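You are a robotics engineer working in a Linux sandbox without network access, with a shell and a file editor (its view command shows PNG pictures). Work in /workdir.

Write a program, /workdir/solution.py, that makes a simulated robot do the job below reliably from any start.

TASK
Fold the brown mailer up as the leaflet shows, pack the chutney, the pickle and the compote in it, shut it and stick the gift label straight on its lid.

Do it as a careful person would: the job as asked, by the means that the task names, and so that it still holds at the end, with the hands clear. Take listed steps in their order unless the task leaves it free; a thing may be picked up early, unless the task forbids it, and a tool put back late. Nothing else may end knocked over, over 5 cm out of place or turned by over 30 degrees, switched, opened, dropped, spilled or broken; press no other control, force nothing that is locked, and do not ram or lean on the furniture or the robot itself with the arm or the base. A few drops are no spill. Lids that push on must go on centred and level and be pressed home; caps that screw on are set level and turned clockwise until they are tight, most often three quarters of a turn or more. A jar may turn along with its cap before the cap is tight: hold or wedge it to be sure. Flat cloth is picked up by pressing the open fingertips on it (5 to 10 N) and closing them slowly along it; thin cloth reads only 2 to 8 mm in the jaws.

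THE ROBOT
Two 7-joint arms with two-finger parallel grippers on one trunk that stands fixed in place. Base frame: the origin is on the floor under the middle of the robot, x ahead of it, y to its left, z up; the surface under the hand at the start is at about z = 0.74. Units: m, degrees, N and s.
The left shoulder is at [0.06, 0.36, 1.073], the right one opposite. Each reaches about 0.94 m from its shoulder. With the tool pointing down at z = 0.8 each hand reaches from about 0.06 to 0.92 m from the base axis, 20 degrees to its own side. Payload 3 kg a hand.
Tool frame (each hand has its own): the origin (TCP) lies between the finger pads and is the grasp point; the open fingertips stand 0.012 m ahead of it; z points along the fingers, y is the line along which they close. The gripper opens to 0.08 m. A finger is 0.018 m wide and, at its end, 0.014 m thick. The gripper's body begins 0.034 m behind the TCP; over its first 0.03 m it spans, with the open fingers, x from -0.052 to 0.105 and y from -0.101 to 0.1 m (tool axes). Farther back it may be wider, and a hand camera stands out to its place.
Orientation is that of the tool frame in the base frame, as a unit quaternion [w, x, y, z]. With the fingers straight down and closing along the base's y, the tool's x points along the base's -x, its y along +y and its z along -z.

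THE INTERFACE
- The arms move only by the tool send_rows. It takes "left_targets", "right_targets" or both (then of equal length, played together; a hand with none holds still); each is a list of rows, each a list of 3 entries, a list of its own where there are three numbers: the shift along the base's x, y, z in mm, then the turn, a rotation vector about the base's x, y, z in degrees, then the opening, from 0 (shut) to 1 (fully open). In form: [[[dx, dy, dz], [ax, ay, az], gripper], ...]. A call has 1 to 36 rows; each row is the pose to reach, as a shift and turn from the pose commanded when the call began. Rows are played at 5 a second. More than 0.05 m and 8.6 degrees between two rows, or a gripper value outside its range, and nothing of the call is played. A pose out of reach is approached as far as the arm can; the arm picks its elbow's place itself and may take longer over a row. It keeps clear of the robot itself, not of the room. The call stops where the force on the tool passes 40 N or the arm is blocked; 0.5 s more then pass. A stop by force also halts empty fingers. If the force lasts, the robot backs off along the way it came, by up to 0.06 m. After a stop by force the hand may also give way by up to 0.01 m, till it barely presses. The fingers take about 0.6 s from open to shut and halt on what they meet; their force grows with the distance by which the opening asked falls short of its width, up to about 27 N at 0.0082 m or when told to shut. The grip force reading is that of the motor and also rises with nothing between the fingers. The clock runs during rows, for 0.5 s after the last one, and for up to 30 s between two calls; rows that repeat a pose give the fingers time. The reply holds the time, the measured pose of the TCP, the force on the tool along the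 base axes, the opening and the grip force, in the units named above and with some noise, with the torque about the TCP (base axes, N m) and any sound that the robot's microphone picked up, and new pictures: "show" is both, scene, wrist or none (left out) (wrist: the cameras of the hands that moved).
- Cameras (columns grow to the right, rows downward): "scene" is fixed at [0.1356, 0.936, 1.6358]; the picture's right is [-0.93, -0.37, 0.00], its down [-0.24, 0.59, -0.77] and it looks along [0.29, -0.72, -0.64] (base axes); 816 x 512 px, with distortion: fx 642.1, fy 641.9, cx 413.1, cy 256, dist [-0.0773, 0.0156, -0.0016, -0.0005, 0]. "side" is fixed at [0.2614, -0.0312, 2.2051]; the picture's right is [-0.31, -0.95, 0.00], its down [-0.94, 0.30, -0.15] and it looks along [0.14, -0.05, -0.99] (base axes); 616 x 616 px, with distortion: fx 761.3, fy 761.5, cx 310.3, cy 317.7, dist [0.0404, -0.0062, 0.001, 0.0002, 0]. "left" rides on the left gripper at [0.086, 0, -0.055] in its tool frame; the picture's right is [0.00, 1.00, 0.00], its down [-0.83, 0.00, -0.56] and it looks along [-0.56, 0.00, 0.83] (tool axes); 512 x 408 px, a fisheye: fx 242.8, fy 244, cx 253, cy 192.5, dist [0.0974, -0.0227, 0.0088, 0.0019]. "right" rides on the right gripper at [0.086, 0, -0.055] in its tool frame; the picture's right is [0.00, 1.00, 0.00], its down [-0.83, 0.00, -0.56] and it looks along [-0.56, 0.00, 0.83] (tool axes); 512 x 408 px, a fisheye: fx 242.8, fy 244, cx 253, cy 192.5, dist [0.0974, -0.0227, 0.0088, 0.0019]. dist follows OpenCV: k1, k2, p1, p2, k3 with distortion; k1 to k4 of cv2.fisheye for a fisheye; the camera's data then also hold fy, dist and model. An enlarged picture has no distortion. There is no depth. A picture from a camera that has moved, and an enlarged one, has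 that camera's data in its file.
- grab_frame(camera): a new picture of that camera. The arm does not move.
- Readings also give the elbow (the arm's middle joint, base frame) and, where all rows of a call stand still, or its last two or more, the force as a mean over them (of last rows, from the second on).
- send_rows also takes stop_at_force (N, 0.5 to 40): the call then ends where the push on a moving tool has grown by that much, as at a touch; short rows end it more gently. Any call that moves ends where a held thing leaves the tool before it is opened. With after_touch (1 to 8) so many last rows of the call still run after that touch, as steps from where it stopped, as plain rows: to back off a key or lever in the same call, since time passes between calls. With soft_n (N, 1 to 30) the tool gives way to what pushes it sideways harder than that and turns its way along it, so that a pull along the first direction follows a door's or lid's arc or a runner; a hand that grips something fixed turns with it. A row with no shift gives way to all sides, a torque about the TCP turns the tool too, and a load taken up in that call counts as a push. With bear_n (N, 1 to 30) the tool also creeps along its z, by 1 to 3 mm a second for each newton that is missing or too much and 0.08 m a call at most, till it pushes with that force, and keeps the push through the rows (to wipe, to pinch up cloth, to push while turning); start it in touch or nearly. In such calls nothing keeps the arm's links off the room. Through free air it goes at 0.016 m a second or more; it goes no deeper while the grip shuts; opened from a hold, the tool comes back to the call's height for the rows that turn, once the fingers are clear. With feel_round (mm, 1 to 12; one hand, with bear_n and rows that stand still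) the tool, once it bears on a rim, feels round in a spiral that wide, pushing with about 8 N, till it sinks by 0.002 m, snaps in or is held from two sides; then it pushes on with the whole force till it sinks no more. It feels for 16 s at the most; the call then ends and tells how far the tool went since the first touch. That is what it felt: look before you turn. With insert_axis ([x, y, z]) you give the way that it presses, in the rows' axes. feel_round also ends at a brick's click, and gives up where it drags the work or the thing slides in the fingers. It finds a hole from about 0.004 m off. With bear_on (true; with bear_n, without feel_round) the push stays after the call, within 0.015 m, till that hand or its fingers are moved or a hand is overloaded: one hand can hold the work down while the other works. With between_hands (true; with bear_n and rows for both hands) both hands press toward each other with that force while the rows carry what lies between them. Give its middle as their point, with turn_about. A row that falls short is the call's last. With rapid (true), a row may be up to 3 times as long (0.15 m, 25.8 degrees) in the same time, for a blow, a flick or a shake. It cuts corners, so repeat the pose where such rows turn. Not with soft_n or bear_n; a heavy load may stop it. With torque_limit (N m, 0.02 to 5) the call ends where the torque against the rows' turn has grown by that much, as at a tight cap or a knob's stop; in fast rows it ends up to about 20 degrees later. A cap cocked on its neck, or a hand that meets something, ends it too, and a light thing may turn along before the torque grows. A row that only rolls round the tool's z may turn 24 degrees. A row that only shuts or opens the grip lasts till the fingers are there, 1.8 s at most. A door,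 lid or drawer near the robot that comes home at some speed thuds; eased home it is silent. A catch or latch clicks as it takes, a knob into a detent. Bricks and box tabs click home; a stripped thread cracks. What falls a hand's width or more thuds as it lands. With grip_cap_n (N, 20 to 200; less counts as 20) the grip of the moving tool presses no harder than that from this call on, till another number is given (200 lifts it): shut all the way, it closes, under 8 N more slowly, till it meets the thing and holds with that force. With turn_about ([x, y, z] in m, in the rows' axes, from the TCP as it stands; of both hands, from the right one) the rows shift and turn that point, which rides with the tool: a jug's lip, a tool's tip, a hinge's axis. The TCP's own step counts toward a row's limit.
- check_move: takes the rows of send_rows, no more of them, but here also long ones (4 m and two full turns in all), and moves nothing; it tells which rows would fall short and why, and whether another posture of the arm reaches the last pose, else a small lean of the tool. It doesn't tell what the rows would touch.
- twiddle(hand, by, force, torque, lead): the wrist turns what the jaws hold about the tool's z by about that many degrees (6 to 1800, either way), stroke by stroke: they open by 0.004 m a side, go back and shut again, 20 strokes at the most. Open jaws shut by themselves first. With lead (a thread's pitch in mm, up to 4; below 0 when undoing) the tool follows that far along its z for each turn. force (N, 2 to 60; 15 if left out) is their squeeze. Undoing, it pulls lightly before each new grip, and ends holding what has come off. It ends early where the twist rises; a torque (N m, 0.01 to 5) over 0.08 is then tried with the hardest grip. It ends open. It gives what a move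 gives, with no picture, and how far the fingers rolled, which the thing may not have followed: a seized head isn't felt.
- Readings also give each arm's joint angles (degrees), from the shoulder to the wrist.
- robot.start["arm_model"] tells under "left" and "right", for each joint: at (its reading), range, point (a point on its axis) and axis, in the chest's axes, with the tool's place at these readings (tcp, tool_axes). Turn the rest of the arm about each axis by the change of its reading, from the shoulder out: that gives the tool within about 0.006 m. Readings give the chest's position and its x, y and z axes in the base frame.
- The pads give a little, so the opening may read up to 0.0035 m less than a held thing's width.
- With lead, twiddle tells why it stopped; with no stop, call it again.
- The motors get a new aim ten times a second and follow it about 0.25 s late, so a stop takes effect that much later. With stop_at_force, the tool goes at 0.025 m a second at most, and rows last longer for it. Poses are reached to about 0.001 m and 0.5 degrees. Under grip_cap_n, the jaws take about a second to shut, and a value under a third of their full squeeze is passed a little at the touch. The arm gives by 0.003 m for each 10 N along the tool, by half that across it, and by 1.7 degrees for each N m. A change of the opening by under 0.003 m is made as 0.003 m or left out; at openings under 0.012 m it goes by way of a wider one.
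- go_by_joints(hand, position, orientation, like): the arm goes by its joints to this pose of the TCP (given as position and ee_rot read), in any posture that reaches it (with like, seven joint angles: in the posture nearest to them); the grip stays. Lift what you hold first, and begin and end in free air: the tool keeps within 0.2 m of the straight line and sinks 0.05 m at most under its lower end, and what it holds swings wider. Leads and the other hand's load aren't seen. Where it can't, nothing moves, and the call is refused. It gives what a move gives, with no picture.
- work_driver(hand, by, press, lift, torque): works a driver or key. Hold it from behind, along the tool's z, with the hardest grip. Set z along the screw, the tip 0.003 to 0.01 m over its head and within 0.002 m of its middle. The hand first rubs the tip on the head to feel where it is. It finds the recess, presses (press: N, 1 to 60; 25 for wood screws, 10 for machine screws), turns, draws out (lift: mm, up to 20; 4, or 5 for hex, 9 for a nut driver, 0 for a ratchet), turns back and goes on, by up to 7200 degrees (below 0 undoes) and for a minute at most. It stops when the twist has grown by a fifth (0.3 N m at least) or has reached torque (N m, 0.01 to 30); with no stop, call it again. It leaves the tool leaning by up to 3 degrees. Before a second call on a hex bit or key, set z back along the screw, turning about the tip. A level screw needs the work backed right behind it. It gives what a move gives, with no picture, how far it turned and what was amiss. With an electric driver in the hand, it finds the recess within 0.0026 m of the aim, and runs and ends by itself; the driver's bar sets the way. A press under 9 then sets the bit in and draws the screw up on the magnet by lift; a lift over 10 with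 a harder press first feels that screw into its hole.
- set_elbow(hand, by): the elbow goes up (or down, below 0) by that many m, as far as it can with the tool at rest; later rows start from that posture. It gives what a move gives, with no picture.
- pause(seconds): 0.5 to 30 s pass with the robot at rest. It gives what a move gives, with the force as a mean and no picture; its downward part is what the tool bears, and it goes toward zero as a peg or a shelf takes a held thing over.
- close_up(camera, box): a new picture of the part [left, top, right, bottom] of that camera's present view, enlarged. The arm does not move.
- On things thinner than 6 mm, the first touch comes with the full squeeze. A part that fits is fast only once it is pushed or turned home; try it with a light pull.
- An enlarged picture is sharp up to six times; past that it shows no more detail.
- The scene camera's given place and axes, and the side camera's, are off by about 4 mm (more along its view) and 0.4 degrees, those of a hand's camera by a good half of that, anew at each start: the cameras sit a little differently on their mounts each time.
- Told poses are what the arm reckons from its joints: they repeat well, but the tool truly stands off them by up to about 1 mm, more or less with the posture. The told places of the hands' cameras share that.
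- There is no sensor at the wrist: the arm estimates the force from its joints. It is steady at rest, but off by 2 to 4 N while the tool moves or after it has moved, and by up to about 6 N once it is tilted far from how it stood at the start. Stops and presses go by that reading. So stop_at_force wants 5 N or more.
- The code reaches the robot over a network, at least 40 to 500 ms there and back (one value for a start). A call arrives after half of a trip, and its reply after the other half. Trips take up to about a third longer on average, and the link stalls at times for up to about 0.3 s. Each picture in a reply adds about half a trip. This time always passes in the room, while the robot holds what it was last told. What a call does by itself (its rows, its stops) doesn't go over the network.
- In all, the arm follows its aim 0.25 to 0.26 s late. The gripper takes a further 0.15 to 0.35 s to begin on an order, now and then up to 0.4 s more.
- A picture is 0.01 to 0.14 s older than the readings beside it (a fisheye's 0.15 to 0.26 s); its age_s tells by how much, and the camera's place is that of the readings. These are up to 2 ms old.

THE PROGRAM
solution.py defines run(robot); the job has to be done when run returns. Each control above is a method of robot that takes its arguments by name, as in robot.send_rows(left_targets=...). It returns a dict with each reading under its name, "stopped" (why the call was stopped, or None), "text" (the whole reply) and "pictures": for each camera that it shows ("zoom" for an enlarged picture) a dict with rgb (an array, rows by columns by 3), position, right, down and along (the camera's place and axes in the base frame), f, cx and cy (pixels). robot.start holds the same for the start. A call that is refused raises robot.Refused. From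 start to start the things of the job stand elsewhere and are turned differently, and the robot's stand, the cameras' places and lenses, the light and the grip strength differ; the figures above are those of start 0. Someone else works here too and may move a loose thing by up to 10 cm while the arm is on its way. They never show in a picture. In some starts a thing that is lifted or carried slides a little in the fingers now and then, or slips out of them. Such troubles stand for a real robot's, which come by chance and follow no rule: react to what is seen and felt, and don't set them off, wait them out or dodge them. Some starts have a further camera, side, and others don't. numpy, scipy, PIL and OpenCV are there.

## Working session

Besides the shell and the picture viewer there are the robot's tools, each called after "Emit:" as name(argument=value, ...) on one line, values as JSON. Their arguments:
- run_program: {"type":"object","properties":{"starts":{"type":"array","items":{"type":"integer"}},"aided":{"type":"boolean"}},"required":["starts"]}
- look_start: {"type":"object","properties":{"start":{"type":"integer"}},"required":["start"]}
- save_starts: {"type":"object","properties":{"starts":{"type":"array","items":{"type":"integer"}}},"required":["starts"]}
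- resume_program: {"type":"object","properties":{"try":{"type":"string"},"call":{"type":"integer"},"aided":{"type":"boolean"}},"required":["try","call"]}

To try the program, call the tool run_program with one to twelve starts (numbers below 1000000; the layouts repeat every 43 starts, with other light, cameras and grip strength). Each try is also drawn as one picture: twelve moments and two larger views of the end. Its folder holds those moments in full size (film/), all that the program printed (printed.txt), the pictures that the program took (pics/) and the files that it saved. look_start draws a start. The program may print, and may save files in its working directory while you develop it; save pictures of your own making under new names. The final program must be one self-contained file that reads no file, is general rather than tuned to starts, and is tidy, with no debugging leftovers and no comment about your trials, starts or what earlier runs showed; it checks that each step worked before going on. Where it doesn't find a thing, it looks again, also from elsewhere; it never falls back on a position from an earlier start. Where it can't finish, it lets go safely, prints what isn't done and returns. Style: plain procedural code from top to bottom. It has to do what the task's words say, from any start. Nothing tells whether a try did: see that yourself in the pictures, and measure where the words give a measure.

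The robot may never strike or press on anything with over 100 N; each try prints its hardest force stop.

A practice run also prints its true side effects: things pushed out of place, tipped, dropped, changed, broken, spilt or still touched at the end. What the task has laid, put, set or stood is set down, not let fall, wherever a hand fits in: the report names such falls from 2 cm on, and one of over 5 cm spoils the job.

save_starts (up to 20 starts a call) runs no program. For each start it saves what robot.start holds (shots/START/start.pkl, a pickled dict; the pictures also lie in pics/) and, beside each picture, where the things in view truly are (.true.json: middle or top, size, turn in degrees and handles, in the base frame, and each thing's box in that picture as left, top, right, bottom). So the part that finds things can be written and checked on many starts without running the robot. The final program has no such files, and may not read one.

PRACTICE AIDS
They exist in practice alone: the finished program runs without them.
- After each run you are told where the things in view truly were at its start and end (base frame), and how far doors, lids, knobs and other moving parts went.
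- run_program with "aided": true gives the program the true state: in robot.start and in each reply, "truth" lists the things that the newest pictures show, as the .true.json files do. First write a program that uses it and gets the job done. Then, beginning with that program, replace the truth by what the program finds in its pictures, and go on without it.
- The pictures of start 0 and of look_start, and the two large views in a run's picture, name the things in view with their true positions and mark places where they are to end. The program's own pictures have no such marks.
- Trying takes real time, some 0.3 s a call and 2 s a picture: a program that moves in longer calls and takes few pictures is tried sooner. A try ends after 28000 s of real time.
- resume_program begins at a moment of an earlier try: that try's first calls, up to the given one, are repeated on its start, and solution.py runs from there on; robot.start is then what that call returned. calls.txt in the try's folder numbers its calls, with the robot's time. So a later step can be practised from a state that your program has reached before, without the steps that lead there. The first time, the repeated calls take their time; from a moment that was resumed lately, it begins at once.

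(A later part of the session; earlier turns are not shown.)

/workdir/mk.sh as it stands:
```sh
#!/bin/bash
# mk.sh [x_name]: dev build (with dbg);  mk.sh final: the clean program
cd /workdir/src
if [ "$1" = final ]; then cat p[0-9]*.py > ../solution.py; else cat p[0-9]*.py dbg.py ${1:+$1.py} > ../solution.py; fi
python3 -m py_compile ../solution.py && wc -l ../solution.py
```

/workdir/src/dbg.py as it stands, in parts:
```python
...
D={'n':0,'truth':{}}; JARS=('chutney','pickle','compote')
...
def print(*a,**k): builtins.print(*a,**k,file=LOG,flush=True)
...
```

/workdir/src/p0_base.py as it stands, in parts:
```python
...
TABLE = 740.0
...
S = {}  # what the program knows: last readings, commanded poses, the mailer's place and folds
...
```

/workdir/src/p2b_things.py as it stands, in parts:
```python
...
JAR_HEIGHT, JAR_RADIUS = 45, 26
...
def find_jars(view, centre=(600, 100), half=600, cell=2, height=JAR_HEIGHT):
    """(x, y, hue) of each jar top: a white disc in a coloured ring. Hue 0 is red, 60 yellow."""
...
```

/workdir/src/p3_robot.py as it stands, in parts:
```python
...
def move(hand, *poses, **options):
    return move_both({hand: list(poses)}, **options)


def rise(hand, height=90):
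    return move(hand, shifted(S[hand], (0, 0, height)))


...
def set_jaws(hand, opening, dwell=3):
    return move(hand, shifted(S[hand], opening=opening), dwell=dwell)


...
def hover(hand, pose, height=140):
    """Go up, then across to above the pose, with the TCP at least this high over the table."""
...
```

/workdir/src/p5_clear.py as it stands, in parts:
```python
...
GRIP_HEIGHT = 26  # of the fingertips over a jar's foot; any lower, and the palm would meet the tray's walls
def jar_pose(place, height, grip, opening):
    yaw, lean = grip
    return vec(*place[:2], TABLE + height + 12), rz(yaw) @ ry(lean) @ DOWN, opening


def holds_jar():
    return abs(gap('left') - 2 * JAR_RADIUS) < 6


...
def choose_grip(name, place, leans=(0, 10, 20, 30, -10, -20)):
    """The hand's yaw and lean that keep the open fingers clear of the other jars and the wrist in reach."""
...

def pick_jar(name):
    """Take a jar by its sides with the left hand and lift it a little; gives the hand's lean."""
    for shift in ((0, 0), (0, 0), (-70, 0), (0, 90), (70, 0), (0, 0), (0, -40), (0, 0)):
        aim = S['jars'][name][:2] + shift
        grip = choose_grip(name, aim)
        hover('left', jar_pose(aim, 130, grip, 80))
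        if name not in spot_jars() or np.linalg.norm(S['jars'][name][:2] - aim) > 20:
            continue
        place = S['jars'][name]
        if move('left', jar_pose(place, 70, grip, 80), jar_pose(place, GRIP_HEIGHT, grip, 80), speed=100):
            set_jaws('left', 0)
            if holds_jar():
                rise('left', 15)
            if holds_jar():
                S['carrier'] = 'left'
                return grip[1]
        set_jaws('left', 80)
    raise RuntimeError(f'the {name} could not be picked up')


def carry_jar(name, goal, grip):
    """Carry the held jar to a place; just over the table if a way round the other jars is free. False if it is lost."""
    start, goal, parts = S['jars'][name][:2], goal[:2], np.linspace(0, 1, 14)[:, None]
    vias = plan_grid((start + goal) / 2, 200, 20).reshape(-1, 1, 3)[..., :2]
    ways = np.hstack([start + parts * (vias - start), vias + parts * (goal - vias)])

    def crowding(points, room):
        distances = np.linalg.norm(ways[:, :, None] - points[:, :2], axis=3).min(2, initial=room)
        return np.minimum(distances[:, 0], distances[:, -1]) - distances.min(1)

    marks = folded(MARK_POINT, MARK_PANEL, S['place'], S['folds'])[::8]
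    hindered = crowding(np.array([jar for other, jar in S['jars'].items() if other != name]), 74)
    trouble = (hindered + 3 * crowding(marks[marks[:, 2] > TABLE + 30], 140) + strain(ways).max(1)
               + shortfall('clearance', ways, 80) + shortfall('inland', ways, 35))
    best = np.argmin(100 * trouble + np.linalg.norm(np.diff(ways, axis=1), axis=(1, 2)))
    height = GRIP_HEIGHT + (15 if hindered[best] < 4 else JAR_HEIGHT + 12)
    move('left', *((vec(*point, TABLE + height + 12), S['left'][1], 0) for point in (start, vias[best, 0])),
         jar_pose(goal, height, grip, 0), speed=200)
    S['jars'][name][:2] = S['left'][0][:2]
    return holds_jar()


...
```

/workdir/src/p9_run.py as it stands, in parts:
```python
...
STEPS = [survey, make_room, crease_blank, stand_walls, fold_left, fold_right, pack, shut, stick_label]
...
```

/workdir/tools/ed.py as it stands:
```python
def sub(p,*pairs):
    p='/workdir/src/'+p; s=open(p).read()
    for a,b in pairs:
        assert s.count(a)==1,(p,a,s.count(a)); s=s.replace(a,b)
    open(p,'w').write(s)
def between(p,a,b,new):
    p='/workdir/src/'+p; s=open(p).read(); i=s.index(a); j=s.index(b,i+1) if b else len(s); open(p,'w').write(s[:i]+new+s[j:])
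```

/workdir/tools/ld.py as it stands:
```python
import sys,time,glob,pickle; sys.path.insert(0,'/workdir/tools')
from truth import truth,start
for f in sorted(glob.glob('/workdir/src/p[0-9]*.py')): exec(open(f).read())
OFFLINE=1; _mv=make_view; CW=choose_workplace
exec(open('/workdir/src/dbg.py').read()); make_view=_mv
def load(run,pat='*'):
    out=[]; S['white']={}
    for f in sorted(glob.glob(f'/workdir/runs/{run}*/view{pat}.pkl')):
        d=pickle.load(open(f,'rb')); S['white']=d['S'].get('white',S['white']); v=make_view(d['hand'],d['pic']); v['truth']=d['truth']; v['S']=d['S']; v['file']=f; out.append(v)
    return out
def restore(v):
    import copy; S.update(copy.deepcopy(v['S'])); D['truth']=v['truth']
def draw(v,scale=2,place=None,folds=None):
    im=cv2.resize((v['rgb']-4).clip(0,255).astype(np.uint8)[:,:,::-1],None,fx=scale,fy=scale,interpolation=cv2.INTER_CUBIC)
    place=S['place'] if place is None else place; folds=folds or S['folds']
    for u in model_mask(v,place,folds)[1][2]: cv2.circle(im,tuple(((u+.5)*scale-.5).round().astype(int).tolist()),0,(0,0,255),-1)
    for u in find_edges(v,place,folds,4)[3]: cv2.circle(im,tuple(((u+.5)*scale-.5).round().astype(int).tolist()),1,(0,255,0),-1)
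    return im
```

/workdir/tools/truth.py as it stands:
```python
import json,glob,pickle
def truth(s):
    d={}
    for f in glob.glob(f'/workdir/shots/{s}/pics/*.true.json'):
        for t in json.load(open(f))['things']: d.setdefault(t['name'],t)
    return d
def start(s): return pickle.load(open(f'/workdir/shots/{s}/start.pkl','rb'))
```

```bash
cd /workdir && ls runs/128_start325/view0[2-5]*; sed -n 28,54p runs/128_start325/calls.txt | tr '\n' ';'; cat > /tmp/a.py <<'E'
exec(open('tools/ld.py').read())
ims=[]
for r in ('128_start325','126_start261'):
  vs=[v for v in load(r,'0[2-5]?l') if 27<=int(v['file'][-8:-5])<=52]
  for v in vs:
    restore(v); t=v['truth'].get('compote')
    builtins.print(v['file'][-30:],v['at'].round(), t and (np.array(t['centre'])*1000).round(), [j.round() for j in find_jars(v,v['at'],240,1)])
    if r[2]=='8': ims.append((v['rgb']-4).clip(0,255).astype(np.uint8)[:,:,::-1])
cv2.imwrite('view/s325.png',np.hstack(ims[1:4]))
E
python3 /tmp/a.py
```

```text
runs/128_start325/view020r.pkl
runs/128_start325/view023l.pkl
runs/128_start325/view024r.pkl
runs/128_start325/view027l.pkl
runs/128_start325/view028r.pkl
runs/128_start325/view032l.pkl
runs/128_start325/view037l.pkl
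runs/128_start325/view040l.pkl
runs/128_start325/view043l.pkl
runs/128_start325/view046l.pkl
runs/128_start325/view049l.pkl
runs/128_start325/view059l.pkl
28 27.4 s grab_frame;29 31.9 s send_rows;30 33.4 s send_rows;31 34.5 s pause;32 34.7 s grab_frame;33 36.8 s send_rows;34 38.3 s send_rows;35 39.5 s send_rows;36 40.6 s pause;37 40.8 s grab_frame;38 42.5 s send_rows;39 43.7 s pause;40 43.9 s grab_frame;41 45.5 s send_rows;42 46.6 s pause;43 46.7 s grab_frame;44 49.1 s send_rows;45 50.2 s pause;46 50.4 s grab_frame;47 52.5 s send_rows;48 53.7 s pause;49 53.8 s grab_frame;50 56.0 s send_rows;51 58.0 s send_rows;52 58.9 s send_rows;53 62.8 s send_rows;54 63.6 s send_rows;runs/128_start325/view027l.pkl [344.  21. 934.] [315.  78. 762.] [array([511., 230.,  65.])]
runs/128_start325/view032l.pkl [230.  78. 936.] [315.  78. 762.] [array([315.,  77.,  -6.]), array([370., 238.,  26.])]
runs/128_start325/view037l.pkl [229.  77. 937.] [300. 162. 762.] [array([300., 161.,  -4.]), array([370., 239.,  27.])]
runs/128_start325/view040l.pkl [171. 177. 963.] [300. 162. 762.] [array([300., 162.,  -4.])]
runs/128_start325/view043l.pkl [238. 251. 962.] [300. 162. 762.] [array([370., 239.,  24.]), array([300., 162.,  -0.])]
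runs/128_start325/view046l.pkl [309. 221. 937.] [300. 162. 762.] [array([370., 238.,  23.]), array([300., 161.,  -5.]), array([511., 231.,  71.])]
runs/128_start325/view049l.pkl [215. 161. 937.] [300. 162. 762.] [array([300., 161.,  -3.]), array([370., 239.,  23.])]
runs/126_start261/view027l.pkl [419.  97. 934.] [797. 183. 762.] []
runs/126_start261/view032l.pkl [705. 180. 921.] [797. 183. 762.] [array([799., 183.,  -3.])]
runs/126_start261/view039l.pkl [706. 184. 919.] [830. 222. 762.] [array([832., 221.,  -4.])]
runs/126_start261/view042l.pkl [676. 222. 934.] [830. 222. 762.] [array([831., 221.,  -3.])]
runs/126_start261/view045l.pkl [738. 311. 919.] [830. 222. 762.] [array([831., 222.,  -2.])]
runs/126_start261/view048l.pkl [806. 249. 902.] [830. 222. 762.] []
runs/126_start261/view051l.pkl [738. 224. 919.] [830. 222. 762.] [array([832., 221.,  -5.])]
```

```bash
cd /workdir && python3 - <<'E'
exec(open('tools/ed.py').read())
s=open('src/p5_clear.py').read()
a=s.index('def pick_jar(name):'); b=s.index('def carry_jar(')
s=s[:a]+'''def seek_jar(name):
    """Look for a jar from above where it was, and if need be from places round about."""
    for shift in ((0, 0), (0, 0), (-70, 0), (0, 90), (70, 0), (0, -40)):
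        aim = S['jars'][name][:2] + shift
        hover('left', jar_pose(aim, 130, choose_grip(name, aim), 80))
        if name in spot_jars():
            return S['jars'][name][:2]
    raise RuntimeError(f'the {name} is not found')


def pick_jar(name):
    """Take a jar by its sides with the left hand and lift it a little; gives the hand's lean."""
    for _ in range(6):
        place = seek_jar(name)
        grip = choose_grip(name, place)
        move('left', jar_pose(place, 130, grip, 80), jar_pose(place, JAR_HEIGHT + 22, grip, 80))
        spot_jars()
        if np.linalg.norm(S['jars'][name][:2] - place) > 6:
            continue
        if move('left', jar_pose(place, GRIP_HEIGHT, grip, 80), speed=80):
            set_jaws('left', 0)
            if holds_jar():
                rise('left', 15)
            if holds_jar():
                S['carrier'] = 'left'
                return grip[1]
        set_jaws('left', 80)
    raise RuntimeError(f'the {name} could not be picked up')


'''+s[b:]
open('src/p5_clear.py','w').write(s)
E
cat > src/x_room.py <<'E'
del STEPS[2:]
_sj=spot_jars
def spot_jars():
    r=_sj(); print('   spot',D['n'],round(S['left'][0][2]-TABLE),{n[:4]:((S['jars'][n][:2]-np.array(D['truth'][n]['centre'][:2])*1000).round(1).tolist() if n in D['truth'] else None) for n in r}); return r
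E
./mk.sh x_room; awk 'length>120' src/p*.py | wc -l
```

```text
1762 ../solution.py
0
```

Emit:
run_program(starts=[325,261,2,33], aided=true)

```text
start 325: the program ran to its end; ended at 125 s after 91 calls; force stops 0; side effects: none; picture: runs/129_start325/film.png
truly, at the start (base frame, m): brown mailer middle [0.372, -0.148, 0.741], turned -104.0 degrees; chutney middle [0.37, 0.239, 0.762], turned 155.0 degrees; brown mailer inside top [0.376, -0.149, 0.743], turned -104.0 degrees; pickle middle [0.511, 0.231, 0.762], turned -160.0 degrees; compote middle [0.315, 0.078, 0.762], turned 16.0 degrees; gift label middle [0.578, -0.421, 0.815], turned -64.0 degrees; brown mailer right lid wing middle [0.537, -0.316, 0.741], turned to 0.0 degrees (shut 90.0, open 0.0); label feeder middle [0.601, -0.409, 0.777], turned -64.0 degrees; brown mailer right back ear middle [0.436, -0.303, 0.741], turned to 0.0 degrees (shut 90.0, open 0.0); brown mailer lid middle [0.566, -0.196, 0.741], turned to -0.0 degrees (shut 90.0, open 0.0); brown mailer back wall middle [0.47, -0.172, 0.741], turned to -0.0 degrees (shut 90.0, open 0.0); brown mailer right outer wall middle [0.337, -0.286, 0.741], turned to 0.0 degrees (shut 90.0, open 0.0); brown mailer tuck flap middle [0.659, -0.219, 0.741], turned to -0.0 degrees (shut 90.0, open 0.0); brown mailer right wall top middle [0.328, -0.323, 0.741], turned to 0.0 degrees (shut 90.0, open 0.0); brown mailer right inner wall middle [0.319, -0.359, 0.741], turned to 0.0 degrees (shut 90.0, open 0.0); brown mailer left inner wall middle [0.424, 0.064, 0.741], turned to 0.0 degrees (shut 90.0, open 0.0)
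truly, at the end (base frame, m): brown mailer middle [0.476, 0.07, 0.742], turned -91.0 degrees; chutney middle [0.719, 0.411, 0.762], turned 155.0 degrees; brown mailer inside top [0.48, 0.07, 0.743], turned -91.0 degrees; pickle middle [0.81, 0.41, 0.762], turned -160.0 degrees; compote middle [0.63, 0.41, 0.762], turned 16.0 degrees; gift label middle [0.578, -0.421, 0.815], turned -64.0 degrees; brown mailer right outer wall middle [0.473, -0.073, 0.742], turned to 0.0 degrees (shut 90.0, open 0.0); brown mailer left outer wall middle [0.479, 0.213, 0.742], turned to 0.0 degrees (shut 90.0, open 0.0); brown mailer right wall top middle [0.472, -0.111, 0.742], turned to -0.0 degrees (shut 90.0, open 0.0); brown mailer left wall top middle [0.48, 0.251, 0.742], turned to 0.0 degrees (shut 90.0, open 0.0); brown mailer left inner wall middle [0.481, 0.288, 0.742], turned to -0.0 degrees (shut 90.0, open 0.0); brown mailer right inner wall middle [0.472, -0.148, 0.742], turned to -0.0 degrees (shut 90.0, open 0.0); brown mailer right back ear middle [0.573, -0.067, 0.742], turned to 0.0 degrees (shut 90.0, open 0.0); brown mailer left back ear middle [0.579, 0.203, 0.741], turned to -0.0 degrees (shut 90.0, open 0.0); brown mailer right front ear middle [0.374, -0.063, 0.742], turned to 0.0 degrees (shut 90.0, open 0.0); brown mailer left front ear middle [0.38, 0.207, 0.742], turned to 0.0 degrees (shut 90.0, open 0.0)
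truly, parts that move: brown mailer right lid wing turns from 90 (shut) to 0 (open) degrees: 0 at the start, 0 to 0 on the way, 0 at the end; brown mailer right back ear turns from 90 (shut) to 0 (open) degrees: 0 at the start, 0 to 0 on the way, 0 at the end; brown mailer lid turns from 90 (shut) to 0 (open) degrees: -0 at the start, -0 to -0 on the way, -0 at the end; brown mailer back wall turns from 90 (shut) to 0 (open) degrees: -0 at the start, -0 to -0 on the way, -0 at the end; brown mailer right outer wall turns from 90 (shut) to 0 (open) degrees: 0 at the start, 0 to 0 on the way, 0 at the end; brown mailer tuck flap turns from 90 (shut) to 0 (open) degrees: -0 at the start, -0 to -0 on the way, -0 at the end; brown mailer right wall top turns from 90 (shut) to 0 (open) degrees: 0 at the start, 0 to 0 on the way, -0 at the end; brown mailer right inner wall turns from 90 (shut) to 0 (open) degrees: 0 at the start, 0 to 0 on the way, -0 at the end
DONE

start 261: the program ran to its end; ended at 117 s after 91 calls; force stops 0; side effects: none; picture: runs/129_start261/film.png
truly, at the start (base frame, m): brown mailer middle [0.506, -0.067, 0.741], turned -56.0 degrees; chutney middle [0.628, 0.22, 0.762], turned -14.0 degrees; brown mailer inside top [0.51, -0.065, 0.743], turned -56.0 degrees; pickle middle [0.466, 0.347, 0.762], turned 111.0 degrees; compote middle [0.797, 0.183, 0.762], turned -123.0 degrees; gift label middle [0.698, -0.33, 0.815], turned -81.0 degrees; label feeder middle [0.723, -0.327, 0.777], turned -81.0 degrees; brown mailer right inner wall middle [0.629, -0.248, 0.741], turned to 0.0 degrees (shut 90.0, open 0.0); brown mailer right wall top middle [0.608, -0.217, 0.741], turned to 0.0 degrees (shut 90.0, open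 0.0); brown mailer right outer wall middle [0.587, -0.186, 0.741], turned to 0.0 degrees (shut 90.0, open 0.0); brown mailer right back ear middle [0.665, -0.123, 0.741], turned to 0.0 degrees (shut 90.0, open 0.0); brown mailer right front ear middle [0.5, -0.235, 0.741], turned to -0.0 degrees (shut 90.0, open 0.0); brown mailer left lid wing middle [0.604, 0.148, 0.741], turned to 0.0 degrees (shut 90.0, open 0.0); brown mailer right lid wing middle [0.742, -0.056, 0.741], turned to 0.0 degrees (shut 90.0, open 0.0); brown mailer left back ear middle [0.513, 0.101, 0.741], turned to 0.0 degrees (shut 90.0, open 0.0); brown mailer back wall middle [0.59, -0.01, 0.741], turned to -0.0 degrees (shut 90.0, open 0.0)
truly, at the end (base frame, m): brown mailer middle [0.463, 0.017, 0.742], turned -88.0 degrees; chutney middle [0.538, 0.41, 0.762], turned -13.0 degrees; brown mailer inside top [0.467, 0.017, 0.743], turned -88.0 degrees; pickle middle [0.629, 0.439, 0.762], turned 126.0 degrees; compote middle [0.614, 0.35, 0.762], turned -123.0 degrees; gift label middle [0.698, -0.33, 0.815], turned -81.0 degrees; brown mailer right outer wall middle [0.468, -0.126, 0.741], turned to -0.0 degrees (shut 90.0, open 0.0); brown mailer left outer wall middle [0.457, 0.159, 0.742], turned to 0.0 degrees (shut 90.0, open 0.0); brown mailer right wall top middle [0.469, -0.164, 0.742], turned to 0.1 degrees (shut 90.0, open 0.0); brown mailer left wall top middle [0.456, 0.197, 0.742], turned to 0.1 degrees (shut 90.0, open 0.0); brown mailer right inner wall middle [0.471, -0.201, 0.742], turned to -0.0 degrees (shut 90.0, open 0.0); brown mailer left inner wall middle [0.454, 0.235, 0.742], turned to -0.0 degrees (shut 90.0, open 0.0); brown mailer left back ear middle [0.557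, 0.155, 0.742], turned to 0.0 degrees (shut 90.0, open 0.0); brown mailer right front ear middle [0.368, -0.122, 0.742], turned to 0.0 degrees (shut 90.0, open 0.0); brown mailer right back ear middle [0.567, -0.115, 0.742], turned to 0.0 degrees (shut 90.0, open 0.0); brown mailer left front ear middle [0.358, 0.148, 0.742], turned to 0.0 degrees (shut 90.0, open 0.0)
truly, parts that move: brown mailer right inner wall turns from 90 (shut) to 0 (open) degrees: 0 at the start, 0 to 0 on the way, -0 at the end; brown mailer right wall top turns from 90 (shut) to 0 (open) degrees: 0 at the start, 0 to 0.1 on the way, 0.1 at the end; brown mailer right outer wall turns from 90 (shut) to 0 (open) degrees: 0 at the start, 0 to 0 on the way, -0 at the end; brown mailer right back ear turns from 90 (shut) to 0 (open) degrees: 0 at the start, 0 to 0 on the way, 0 at the end; brown mailer right front ear turns from 90 (shut) to 0 (open) degrees: -0 at the start, -0 to -0 on the way, 0 at the end; brown mailer left lid wing turns from 90 (shut) to 0 (open) degrees: 0 at the start, 0 to 0 on the way, 0 at the end; brown mailer right lid wing turns from 90 (shut) to 0 (open) degrees: 0 at the start, 0 to 0 on the way, 0 at the end; brown mailer left back ear turns from 90 (shut) to 0 (open) degrees: 0 at the start, 0 to 0 on the way, 0 at the end
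DONE

start 2: the program ran to its end; ended at 117 s after 90 calls; force stops 0; side effects: none; picture: runs/129_start2/film.png
truly, at the start (base frame, m): brown mailer middle [0.429, 0.069, 0.741], turned -71.0 degrees; chutney middle [0.397, 0.364, 0.762], turned 167.0 degrees; brown mailer inside top [0.433, 0.07, 0.743], turned -71.0 degrees; pickle middle [0.693, 0.316, 0.762], turned -119.0 degrees; compote middle [0.548, 0.376, 0.762], turned -82.0 degrees; gift label middle [0.435, -0.367, 0.815], turned -70.0 degrees; brown mailer right outer wall middle [0.477, -0.066, 0.741], turned to 0.0 degrees (shut 90.0, open 0.0); brown mailer right wall top middle [0.49, -0.102, 0.741], turned to 0.0 degrees (shut 90.0, open 0.0); brown mailer right inner wall middle [0.502, -0.137, 0.741], turned to 0.0 degrees (shut 90.0, open 0.0); brown mailer right back ear middle [0.568, -0.025, 0.741], turned to 0.0 degrees (shut 90.0, open 0.0); brown mailer right front ear middle [0.38, -0.092, 0.741], turned to -0.0 degrees (shut 90.0, open 0.0); brown mailer left back ear middle [0.478, 0.229, 0.741], turned to 0.0 degrees (shut 90.0, open 0.0); brown mailer left inner wall middle [0.357, 0.275, 0.741], turned to 0.0 degrees (shut 90.0, open 0.0); brown mailer left wall top middle [0.369, 0.239, 0.741], turned to 0.0 degrees (shut 90.0, open 0.0); brown mailer left outer wall middle [0.382, 0.204, 0.741], turned to 0.0 degrees (shut 90.0, open 0.0); brown mailer back wall middle [0.525, 0.103, 0.741], turned to -0.0 degrees (shut 90.0, open 0.0)
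truly, at the end (base frame, m): brown mailer middle [0.432, 0.127, 0.742], turned -88.0 degrees; chutney middle [0.508, 0.52, 0.762], turned 167.0 degrees; brown mailer inside top [0.436, 0.127, 0.743], turned -88.0 degrees; pickle middle [0.599, 0.549, 0.762], turned -89.0 degrees; compote middle [0.583, 0.46, 0.762], turned -81.0 degrees; gift label middle [0.435, -0.367, 0.815], turned -70.0 degrees; brown mailer right outer wall middle [0.436, -0.016, 0.742], turned to -0.0 degrees (shut 90.0, open 0.0); brown mailer left outer wall middle [0.427, 0.27, 0.742], turned to -0.0 degrees (shut 90.0, open 0.0); brown mailer right wall top middle [0.437, -0.054, 0.742], turned to 0.1 degrees (shut 90.0, open 0.0); brown mailer left wall top middle [0.426, 0.308, 0.742], turned to 0.1 degrees (shut 90.0, open 0.0); brown mailer right inner wall middle [0.438, -0.091, 0.742], turned to -0.0 degrees (shut 90.0, open 0.0); brown mailer left inner wall middle [0.425, 0.345, 0.742], turned to -0.0 degrees (shut 90.0, open 0.0); brown mailer right front ear middle [0.336, -0.011, 0.742], turned to 0.0 degrees (shut 90.0, open 0.0); brown mailer left back ear middle [0.527, 0.265, 0.742], turned to 0.0 degrees (shut 90.0, open 0.0); brown mailer right back ear middle [0.535, -0.005, 0.742], turned to 0.0 degrees (shut 90.0, open 0.0); brown mailer left front ear middle [0.328, 0.259, 0.742], turned to 0.0 degrees (shut 90.0, open 0.0)
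truly, parts that move: brown mailer right outer wall turns from 90 (shut) to 0 (open) degrees: 0 at the start, 0 to 0 on the way, -0 at the end; brown mailer right wall top turns from 90 (shut) to 0 (open) degrees: 0 at the start, 0 to 0.1 on the way, 0.1 at the end; brown mailer right inner wall turns from 90 (shut) to 0 (open) degrees: 0 at the start, 0 to 0 on the way, -0 at the end; brown mailer right back ear turns from 90 (shut) to 0 (open) degrees: 0 at the start, 0 to 0 on the way, 0 at the end; brown mailer right front ear turns from 90 (shut) to 0 (open) degrees: -0 at the start, -0 to -0 on the way, 0 at the end; brown mailer left back ear turns from 90 (shut) to 0 (open) degrees: 0 at the start, 0 to 0 on the way, 0 at the end; brown mailer left inner wall turns from 90 (shut) to 0 (open) degrees: 0 at the start, 0 to 0 on the way, -0 at the end; brown mailer left wall top turns from 90 (shut) to 0 (open) degrees: 0 at the start, 0 to 0.1 on the way, 0.1 at the end
DONE

start 33: the program ran to its end; ended at 121 s after 96 calls; force stops 0; side effects: none; picture: runs/129_start33/film.png
truly, at the start (base frame, m): brown mailer middle [0.388, 0.074, 0.741], turned -96.0 degrees; chutney middle [0.561, 0.222, 0.762], turned -155.0 degrees; brown mailer inside top [0.392, 0.074, 0.743], turned -96.0 degrees; pickle middle [0.333, 0.402, 0.762], turned -29.0 degrees; compote middle [0.577, 0.329, 0.762], turned 109.0 degrees; gift label middle [0.487, -0.341, 0.815], turned -63.0 degrees; brown mailer right lid wing middle [0.575, -0.07, 0.741], turned to 0.0 degrees (shut 90.0, open 0.0); brown mailer right back ear middle [0.472, -0.071, 0.741], turned to 0.0 degrees (shut 90.0, open 0.0); label feeder middle [0.511, -0.33, 0.777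], turned -63.0 degrees; brown mailer left inner wall middle [0.412, 0.291, 0.741], turned to 0.0 degrees (shut 90.0, open 0.0); brown mailer lid middle [0.587, 0.052, 0.741], turned to -0.0 degrees (shut 90.0, open 0.0); brown mailer left wall top middle [0.408, 0.254, 0.741], turned to 0.0 degrees (shut 90.0, open 0.0); brown mailer left outer wall middle [0.404, 0.216, 0.741], turned to 0.0 degrees (shut 90.0, open 0.0); brown mailer tuck flap middle [0.683, 0.042, 0.741], turned to -0.0 degrees (shut 90.0, open 0.0); brown mailer right wall top middle [0.368, -0.106, 0.741], turned to 0.0 degrees (shut 90.0, open 0.0); brown mailer left back ear middle [0.502, 0.197, 0.741], turned to 0.0 degrees (shut 90.0, open 0.0)
truly, at the end (base frame, m): brown mailer middle [0.444, 0.166, 0.742], turned -91.0 degrees; chutney middle [0.524, 0.561, 0.762], turned -156.0 degrees; brown mailer inside top [0.448, 0.166, 0.743], turned -91.0 degrees; pickle middle [0.614, 0.59, 0.762], turned -14.0 degrees; compote middle [0.598, 0.501, 0.762], turned 109.0 degrees; gift label middle [0.487, -0.341, 0.815], turned -63.0 degrees; brown mailer right outer wall middle [0.442, 0.023, 0.742], turned to -0.0 degrees (shut 90.0, open 0.0); brown mailer left outer wall middle [0.446, 0.309, 0.742], turned to -0.0 degrees (shut 90.0, open 0.0); brown mailer right wall top middle [0.442, -0.015, 0.742], turned to 0.1 degrees (shut 90.0, open 0.0); brown mailer left wall top middle [0.446, 0.346, 0.742], turned to 0.1 degrees (shut 90.0, open 0.0); brown mailer right inner wall middle [0.441, -0.053, 0.742], turned to -0.0 degrees (shut 90.0, open 0.0); brown mailer left inner wall middle [0.447, 0.384, 0.742], turned to -0.0 degrees (shut 90.0, open 0.0); brown mailer right back ear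 middle [0.542, 0.029, 0.742], turned to 0.0 degrees (shut 90.0, open 0.0); brown mailer right front ear middle [0.343, 0.032, 0.742], turned to 0.0 degrees (shut 90.0, open 0.0); brown mailer left back ear middle [0.545, 0.299, 0.742], turned to 0.0 degrees (shut 90.0, open 0.0); brown mailer left front ear middle [0.346, 0.302, 0.742], turned to 0.0 degrees (shut 90.0, open 0.0)
truly, parts that move: brown mailer right lid wing turns from 90 (shut) to 0 (open) degrees: 0 at the start, 0 to 0 on the way, 0 at the end; brown mailer right back ear turns from 90 (shut) to 0 (open) degrees: 0 at the start, 0 to 0 on the way, 0 at the end; brown mailer left inner wall turns from 90 (shut) to 0 (open) degrees: 0 at the start, 0 to 0 on the way, -0 at the end; brown mailer lid turns from 90 (shut) to 0 (open) degrees: -0 at the start, -0 to -0 on the way, -0 at the end; brown mailer left wall top turns from 90 (shut) to 0 (open) degrees: 0 at the start, 0 to 0.1 on the way, 0.1 at the end; brown mailer left outer wall turns from 90 (shut) to 0 (open) degrees: 0 at the start, 0 to 0 on the way, -0 at the end; brown mailer tuck flap turns from 90 (shut) to 0 (open) degrees: -0 at the start, -0 to -0 on the way, -0 at the end; brown mailer right wall top turns from 90 (shut) to 0 (open) degrees: 0 at the start, 0 to 0.1 on the way, 0.1 at the end
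DONE
```

```bash
cd /workdir && for d in runs/129_*; do echo == $d; grep -E "spot|STOP|SHORT|slide_bl" $d/log.txt | cut -c1-150; done
```

```text
== runs/129_start2
   spot 32 142 {'pick': [1.0, -2.0], 'comp': [2.3, -0.4]}
   spot 35 79 {'pick': [0.8, -1.7], 'comp': [2.0, -0.3]}
   spot 45 142 {'comp': [2.6, -2.4], 'chut': [1.8, -0.6]}
   spot 48 79 {'comp': [2.6, -2.5], 'chut': [1.6, -0.9]}
   spot 58 142 {'pick': [1.4, -0.6], 'comp': [3.0, 0.3]}
   spot 61 79 {'pick': [1.6, -0.8]}
[78 107s] slide_blank  | [-1.6  3.1 -1.8]  | F [-4. -4. 13.] [-1. -4. 11.] sw [2, -6]
== runs/129_start261
   spot 32 142 {'comp': [1.7, -0.2]}
   spot 35 79 {'comp': [1.5, -0.1]}
   spot 45 142 {'chut': [1.4, -0.7], 'comp': [1.5, -1.0]}
   spot 48 79 {'chut': [1.3, -0.6], 'comp': [1.4, -1.2]}
   spot 58 142 {'pick': [1.2, -0.6], 'chut': [1.0, -1.0], 'comp': [0.5, -1.4]}
   spot 61 79 {'pick': [1.0, -0.3], 'comp': [0.1, -0.9]}
[79 109s] slide_blank  | [-3.3  4.  -2.2]  | F [-5.  3. 15.] [-4.  4. 13.] sw [5, -4]
== runs/129_start325
   spot 32 142 {'chut': [0.6, 0.0], 'comp': [0.2, -0.5]}
   spot 35 79 {'chut': [0.8, 0.1], 'comp': [0.2, -0.7]}
   spot 45 142 {'chut': [0.3, -0.4], 'pick': [0.6, -0.2]}
   spot 48 79 {'pick': [0.5, -0.5], 'chut': [0.2, -0.8]}
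   spot 58 142 {'comp': [0.6, 0.2], 'pick': [0.5, -0.7]}
   spot 61 79 {'pick': [0.4, -0.5]}
[79 116s] slide_blank  | [-1.4  9.9  1.3]  | F [-2. -3.  9.] [-2. -4. 11.] sw [6, 0]
== runs/129_start33
   spot 32 142 {'chut': [0.3, -0.4], 'comp': [0.7, -1.0]}
   spot 35 79 {'chut': [0.4, -0.5], 'comp': [0.7, -0.9]}
   spot 45 142 {'chut': [0.1, -0.3]}
   spot 48 79 {'chut': [0.7, -1.4]}
   spot 51 142 {'chut': [0.6, -1.2]}
   spot 54 79 {'chut': [0.8, -1.4]}
   spot 64 142 {'pick': [0.7, -1.6]}
   spot 67 79 {'pick': [0.9, -1.4]}
[84 113s] slide_blank  | [0.8 4.5 0.7]  | F [-3. -6. 11.] [-3. -4. 13.] sw [2, 1]
```

```bash
cd /workdir; ./mk.sh final; rm -rf src_bak16; cp -r src src_bak16
```

```text
1634 ../solution.py
```

Emit:
run_program(starts=[344,345,347,349,353,356,360,364,368,369,375,385])

```text
start 344: the program ran to its end; ended at 911 s after 538 calls; force stops 1, the hardest at 40 N; side effects: none; picture: runs/130_start344/film.png
truly, at the start (base frame, m): brown mailer middle [0.431, -0.148, 0.741], turned -110.0 degrees; chutney middle [0.441, 0.29, 0.762], turned -128.0 degrees; brown mailer inside top [0.435, -0.149, 0.743], turned -110.0 degrees; pickle middle [0.624, 0.074, 0.762], turned 168.0 degrees; compote middle [0.386, 0.162, 0.762], turned -153.0 degrees; gift label middle [0.458, -0.481, 0.815], turned -94.0 degrees; brown mailer right lid wing middle [0.577, -0.333, 0.741], turned to 0.0 degrees (shut 90.0, open 0.0); brown mailer lid middle [0.619, -0.217, 0.741], turned to -0.0 degrees (shut 90.0, open 0.0); brown mailer tuck flap middle [0.709, -0.25, 0.741], turned to -0.0 degrees (shut 90.0, open 0.0); brown mailer right back ear middle [0.478, -0.309, 0.741], turned to 0.0 degrees (shut 90.0, open 0.0); brown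 mailer back wall middle [0.526, -0.183, 0.741], turned to -0.0 degrees (shut 90.0, open 0.0); brown mailer left inner wall middle [0.506, 0.057, 0.741], turned to 0.0 degrees (shut 90.0, open 0.0); label feeder middle [0.484, -0.483, 0.777], turned -94.0 degrees; brown mailer left wall top middle [0.493, 0.022, 0.741], turned to 0.0 degrees (shut 90.0, open 0.0); brown mailer left lid wing middle [0.663, -0.102, 0.741], turned to 0.0 degrees (shut 90.0, open 0.0); brown mailer left back ear middle [0.571, -0.055, 0.741], turned to 0.0 degrees (shut 90.0, open 0.0)
truly, at the end (base frame, m): brown mailer middle [0.46, 0.022, 0.741], turned -87.0 degrees; chutney middle [0.491, 0.026, 0.765], turned -126.0 degrees; brown mailer inside top [0.464, 0.022, 0.743], turned -87.0 degrees; pickle middle [0.432, 0.077, 0.765], turned 157.0 degrees; compote middle [0.437, -0.01, 0.765], turned -150.0 degrees; gift label middle [0.464, 0.0, 0.81], turned -87.0 degrees; brown mailer lid middle [0.461, 0.022, 0.808], turned to 91.5 degrees (shut 90.0, open 0.0); brown mailer back wall middle [0.526, 0.025, 0.776], turned to 90.6 degrees (shut 90.0, open 0.0); brown mailer right wall top middle [0.466, -0.083, 0.811], turned to 87.7 degrees (shut 90.0, open 0.0); brown mailer left wall top middle [0.455, 0.127, 0.811], turned to 87.1 degrees (shut 90.0, open 0.0); brown mailer right lid wing middle [0.466, -0.071, 0.782], turned to 98.0 degrees (shut 90.0, open 0.0); brown mailer left lid wing middle [0.456, 0.117, 0.782], turned to 94.0 degrees (shut 90.0, open 0.0); brown mailer tuck flap middle [0.397, 0.019, 0.775], turned to 88.1 degrees (shut 90.0, open 0.0); brown mailer front wall middle [0.394, 0.018, 0.776], turned to 89.4 degrees (shut 90.0, open 0.0); brown mailer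 right inner wall middle [0.466, -0.079, 0.777], turned to 91.7 degrees (shut 90.0, open 0.0); brown mailer left inner wall middle [0.455, 0.123, 0.777], turned to 92.3 degrees (shut 90.0, open 0.0)
truly, parts that move: brown mailer right lid wing turns from 90 (shut) to 0 (open) degrees: 0 at the start, -5.9 to 172 on the way, 98 at the end; brown mailer lid turns from 90 (shut) to 0 (open) degrees: -0 at the start, -0.9 to 91.5 on the way, 91.5 at the end; brown mailer tuck flap turns from 90 (shut) to 0 (open) degrees: -0 at the start, -0.3 to 115.8 on the way, 88.1 at the end; brown mailer right back ear turns from 90 (shut) to 0 (open) degrees: 0 at the start, 0 to 172 on the way, 89.6 at the end; brown mailer back wall turns from 90 (shut) to 0 (open) degrees: -0 at the start, -0 to 92 on the way, 90.6 at the end; brown mailer left inner wall turns from 90 (shut) to 0 (open) degrees: 0 at the start, 0 to 140.2 on the way, 92.3 at the end; brown mailer left wall top turns from 90 (shut) to 0 (open) degrees: 0 at the start, -0.3 to 88.7 on the way, 87.1 at the end; brown mailer left lid wing turns from 90 (shut) to 0 (open) degrees: 0 at the start, -2.8 to 172 on the way, 94 at the end
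The mailer is folded, packed, shut and labelled.

start 345: the program ran to its end; ended at 860 s after 524 calls; force stops 0; side effects: none; picture: runs/130_start345/film.png
truly, at the start (base frame, m): brown mailer middle [0.453, -0.102, 0.741], turned -84.0 degrees; chutney middle [0.616, 0.124, 0.762], turned 13.0 degrees; brown mailer inside top [0.457, -0.101, 0.743], turned -84.0 degrees; pickle middle [0.603, 0.241, 0.762], turned -97.0 degrees; compote middle [0.764, 0.135, 0.762], turned 125.0 degrees; gift label middle [0.705, -0.357, 0.815], turned -72.0 degrees; brown mailer right back ear middle [0.566, -0.226, 0.741], turned to 0.0 degrees (shut 90.0, open 0.0); brown mailer left lid wing middle [0.641, 0.041, 0.741], turned to 0.0 degrees (shut 90.0, open 0.0); brown mailer right wall top middle [0.471, -0.282, 0.741], turned to 0.0 degrees (shut 90.0, open 0.0); brown mailer right outer wall middle [0.467, -0.244, 0.741], turned to 0.0 degrees (shut 90.0, open 0.0); brown mailer right inner wall middle [0.475, -0.319, 0.741], turned to 0.0 degrees (shut 90.0, open 0.0); brown mailer left back ear middle [0.539, 0.043, 0.741], turned to 0.0 degrees (shut 90.0, open 0.0); brown mailer right lid wing middle [0.666, -0.204, 0.741], turned to 0.0 degrees (shut 90.0, open 0.0); label feeder middle [0.73, -0.349, 0.777], turned -72.0 degrees; brown mailer back wall middle [0.554, -0.092, 0.741], turned to -0.0 degrees (shut 90.0, open 0.0); brown mailer left inner wall middle [0.431, 0.115, 0.741], turned to 0.0 degrees (shut 90.0, open 0.0)
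truly, at the end (base frame, m): brown mailer middle [0.46, 0.019, 0.741], turned -87.0 degrees; chutney middle [0.489, 0.022, 0.765], turned 19.0 degrees; brown mailer inside top [0.464, 0.019, 0.743], turned -87.0 degrees; pickle middle [0.434, 0.074, 0.765], turned -111.0 degrees; compote middle [0.438, -0.015, 0.765], turned 128.0 degrees; gift label middle [0.463, -0.001, 0.81], turned -87.0 degrees; brown mailer lid middle [0.461, 0.019, 0.808], turned to 91.5 degrees (shut 90.0, open 0.0); brown mailer back wall middle [0.526, 0.023, 0.776], turned to 90.6 degrees (shut 90.0, open 0.0); brown mailer right wall top middle [0.466, -0.086, 0.811], turned to 88.0 degrees (shut 90.0, open 0.0); brown mailer left wall top middle [0.454, 0.124, 0.811], turned to 87.4 degrees (shut 90.0, open 0.0); brown mailer right lid wing middle [0.466, -0.076, 0.782], turned to 94.4 degrees (shut 90.0, open 0.0); brown mailer left lid wing middle [0.455, 0.114, 0.782], turned to 93.4 degrees (shut 90.0, open 0.0); brown mailer tuck flap middle [0.396, 0.016, 0.775], turned to 88.1 degrees (shut 90.0, open 0.0); brown mailer front wall middle [0.393, 0.015, 0.776], turned to 89.4 degrees (shut 90.0, open 0.0); brown mailer right inner wall middle [0.465, -0.082, 0.777], turned to 91.4 degrees (shut 90.0, open 0.0); brown mailer left inner wall middle [0.454, 0.12, 0.777], turned to 92.0 degrees (shut 90.0, open 0.0)
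truly, parts that move: brown mailer right back ear turns from 90 (shut) to 0 (open) degrees: 0 at the start, 0 to 172 on the way, 89.6 at the end; brown mailer left lid wing turns from 90 (shut) to 0 (open) degrees: 0 at the start, -2.9 to 172 on the way, 93.4 at the end; brown mailer right wall top turns from 90 (shut) to 0 (open) degrees: 0 at the start, -0.3 to 89.2 on the way, 88 at the end; brown mailer right outer wall turns from 90 (shut) to 0 (open) degrees: 0 at the start, 0 to 90.4 on the way, 89.6 at the end; brown mailer right inner wall turns from 90 (shut) to 0 (open) degrees: 0 at the start, 0 to 140.1 on the way, 91.4 at the end; brown mailer left back ear turns from 90 (shut) to 0 (open) degrees: 0 at the start, 0 to 172 on the way, 89.6 at the end; brown mailer right lid wing turns from 90 (shut) to 0 (open) degrees: 0 at the start, -6.8 to 172 on the way, 94.4 at the end; brown mailer back wall turns from 90 (shut) to 0 (open) degrees: -0 at the start, -0 to 91.8 on the way, 90.6 at the end
The mailer is folded, packed, shut and labelled.

start 347: the program ran to its end; ended at 887 s after 544 calls; force stops 3, the hardest at 40 N; side effects: none; picture: runs/130_start347/film.png
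truly, at the start (base frame, m): brown mailer middle [0.506, -0.067, 0.741], turned -56.0 degrees; chutney middle [0.628, 0.22, 0.762], turned -14.0 degrees; brown mailer inside top [0.51, -0.065, 0.743], turned -56.0 degrees; pickle middle [0.466, 0.347, 0.762], turned 111.0 degrees; compote middle [0.797, 0.183, 0.762], turned -123.0 degrees; gift label middle [0.698, -0.33, 0.815], turned -81.0 degrees; brown mailer right outer wall middle [0.587, -0.186, 0.741], turned to 0.0 degrees (shut 90.0, open 0.0); brown mailer right wall top middle [0.608, -0.217, 0.741], turned to 0.0 degrees (shut 90.0, open 0.0); brown mailer right front ear middle [0.5, -0.235, 0.741], turned to -0.0 degrees (shut 90.0, open 0.0); brown mailer right back ear middle [0.665, -0.123, 0.741], turned to 0.0 degrees (shut 90.0, open 0.0); brown mailer right inner wall middle [0.629, -0.248, 0.741], turned to 0.0 degrees (shut 90.0, open 0.0); brown mailer front wall middle [0.423, -0.124, 0.741], turned to 0.0 degrees (shut 90.0, open 0.0); brown mailer back wall middle [0.59, -0.01, 0.741], turned to -0.0 degrees (shut 90.0, open 0.0); brown mailer right lid wing middle [0.742, -0.056, 0.741], turned to 0.0 degrees (shut 90.0, open 0.0); label feeder middle [0.723, -0.327, 0.777], turned -81.0 degrees; brown mailer lid middle [0.672, 0.045, 0.741], turned to 0.0 degrees (shut 90.0, open 0.0)
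truly, at the end (base frame, m): brown mailer middle [0.453, 0.027, 0.741], turned -90.0 degrees; chutney middle [0.482, 0.032, 0.765], turned -12.0 degrees; brown mailer inside top [0.457, 0.027, 0.743], turned -90.0 degrees; pickle middle [0.429, 0.087, 0.765], turned 112.0 degrees; compote middle [0.429, -0.003, 0.765], turned -122.0 degrees; gift label middle [0.455, 0.007, 0.81], turned -91.0 degrees; brown mailer lid middle [0.454, 0.027, 0.808], turned to 91.5 degrees (shut 90.0, open 0.0); brown mailer back wall middle [0.52, 0.027, 0.776], turned to 90.6 degrees (shut 90.0, open 0.0); brown mailer left wall top middle [0.454, 0.132, 0.811], turned to 87.3 degrees (shut 90.0, open 0.0); brown mailer right wall top middle [0.453, -0.078, 0.811], turned to 86.5 degrees (shut 90.0, open 0.0); brown mailer left lid wing middle [0.455, 0.123, 0.782], turned to 93.6 degrees (shut 90.0, open 0.0); brown mailer right lid wing middle [0.453, -0.07, 0.782], turned to 89.2 degrees (shut 90.0, open 0.0); brown mailer tuck flap middle [0.39, 0.028, 0.775], turned to 88.1 degrees (shut 90.0, open 0.0); brown mailer front wall middle [0.387, 0.028, 0.776], turned to 89.4 degrees (shut 90.0, open 0.0); brown mailer left inner wall middle [0.454, 0.129, 0.777], turned to 92.1 degrees (shut 90.0, open 0.0); brown mailer right inner wall middle [0.453, -0.074, 0.777], turned to 92.9 degrees (shut 90.0, open 0.0)
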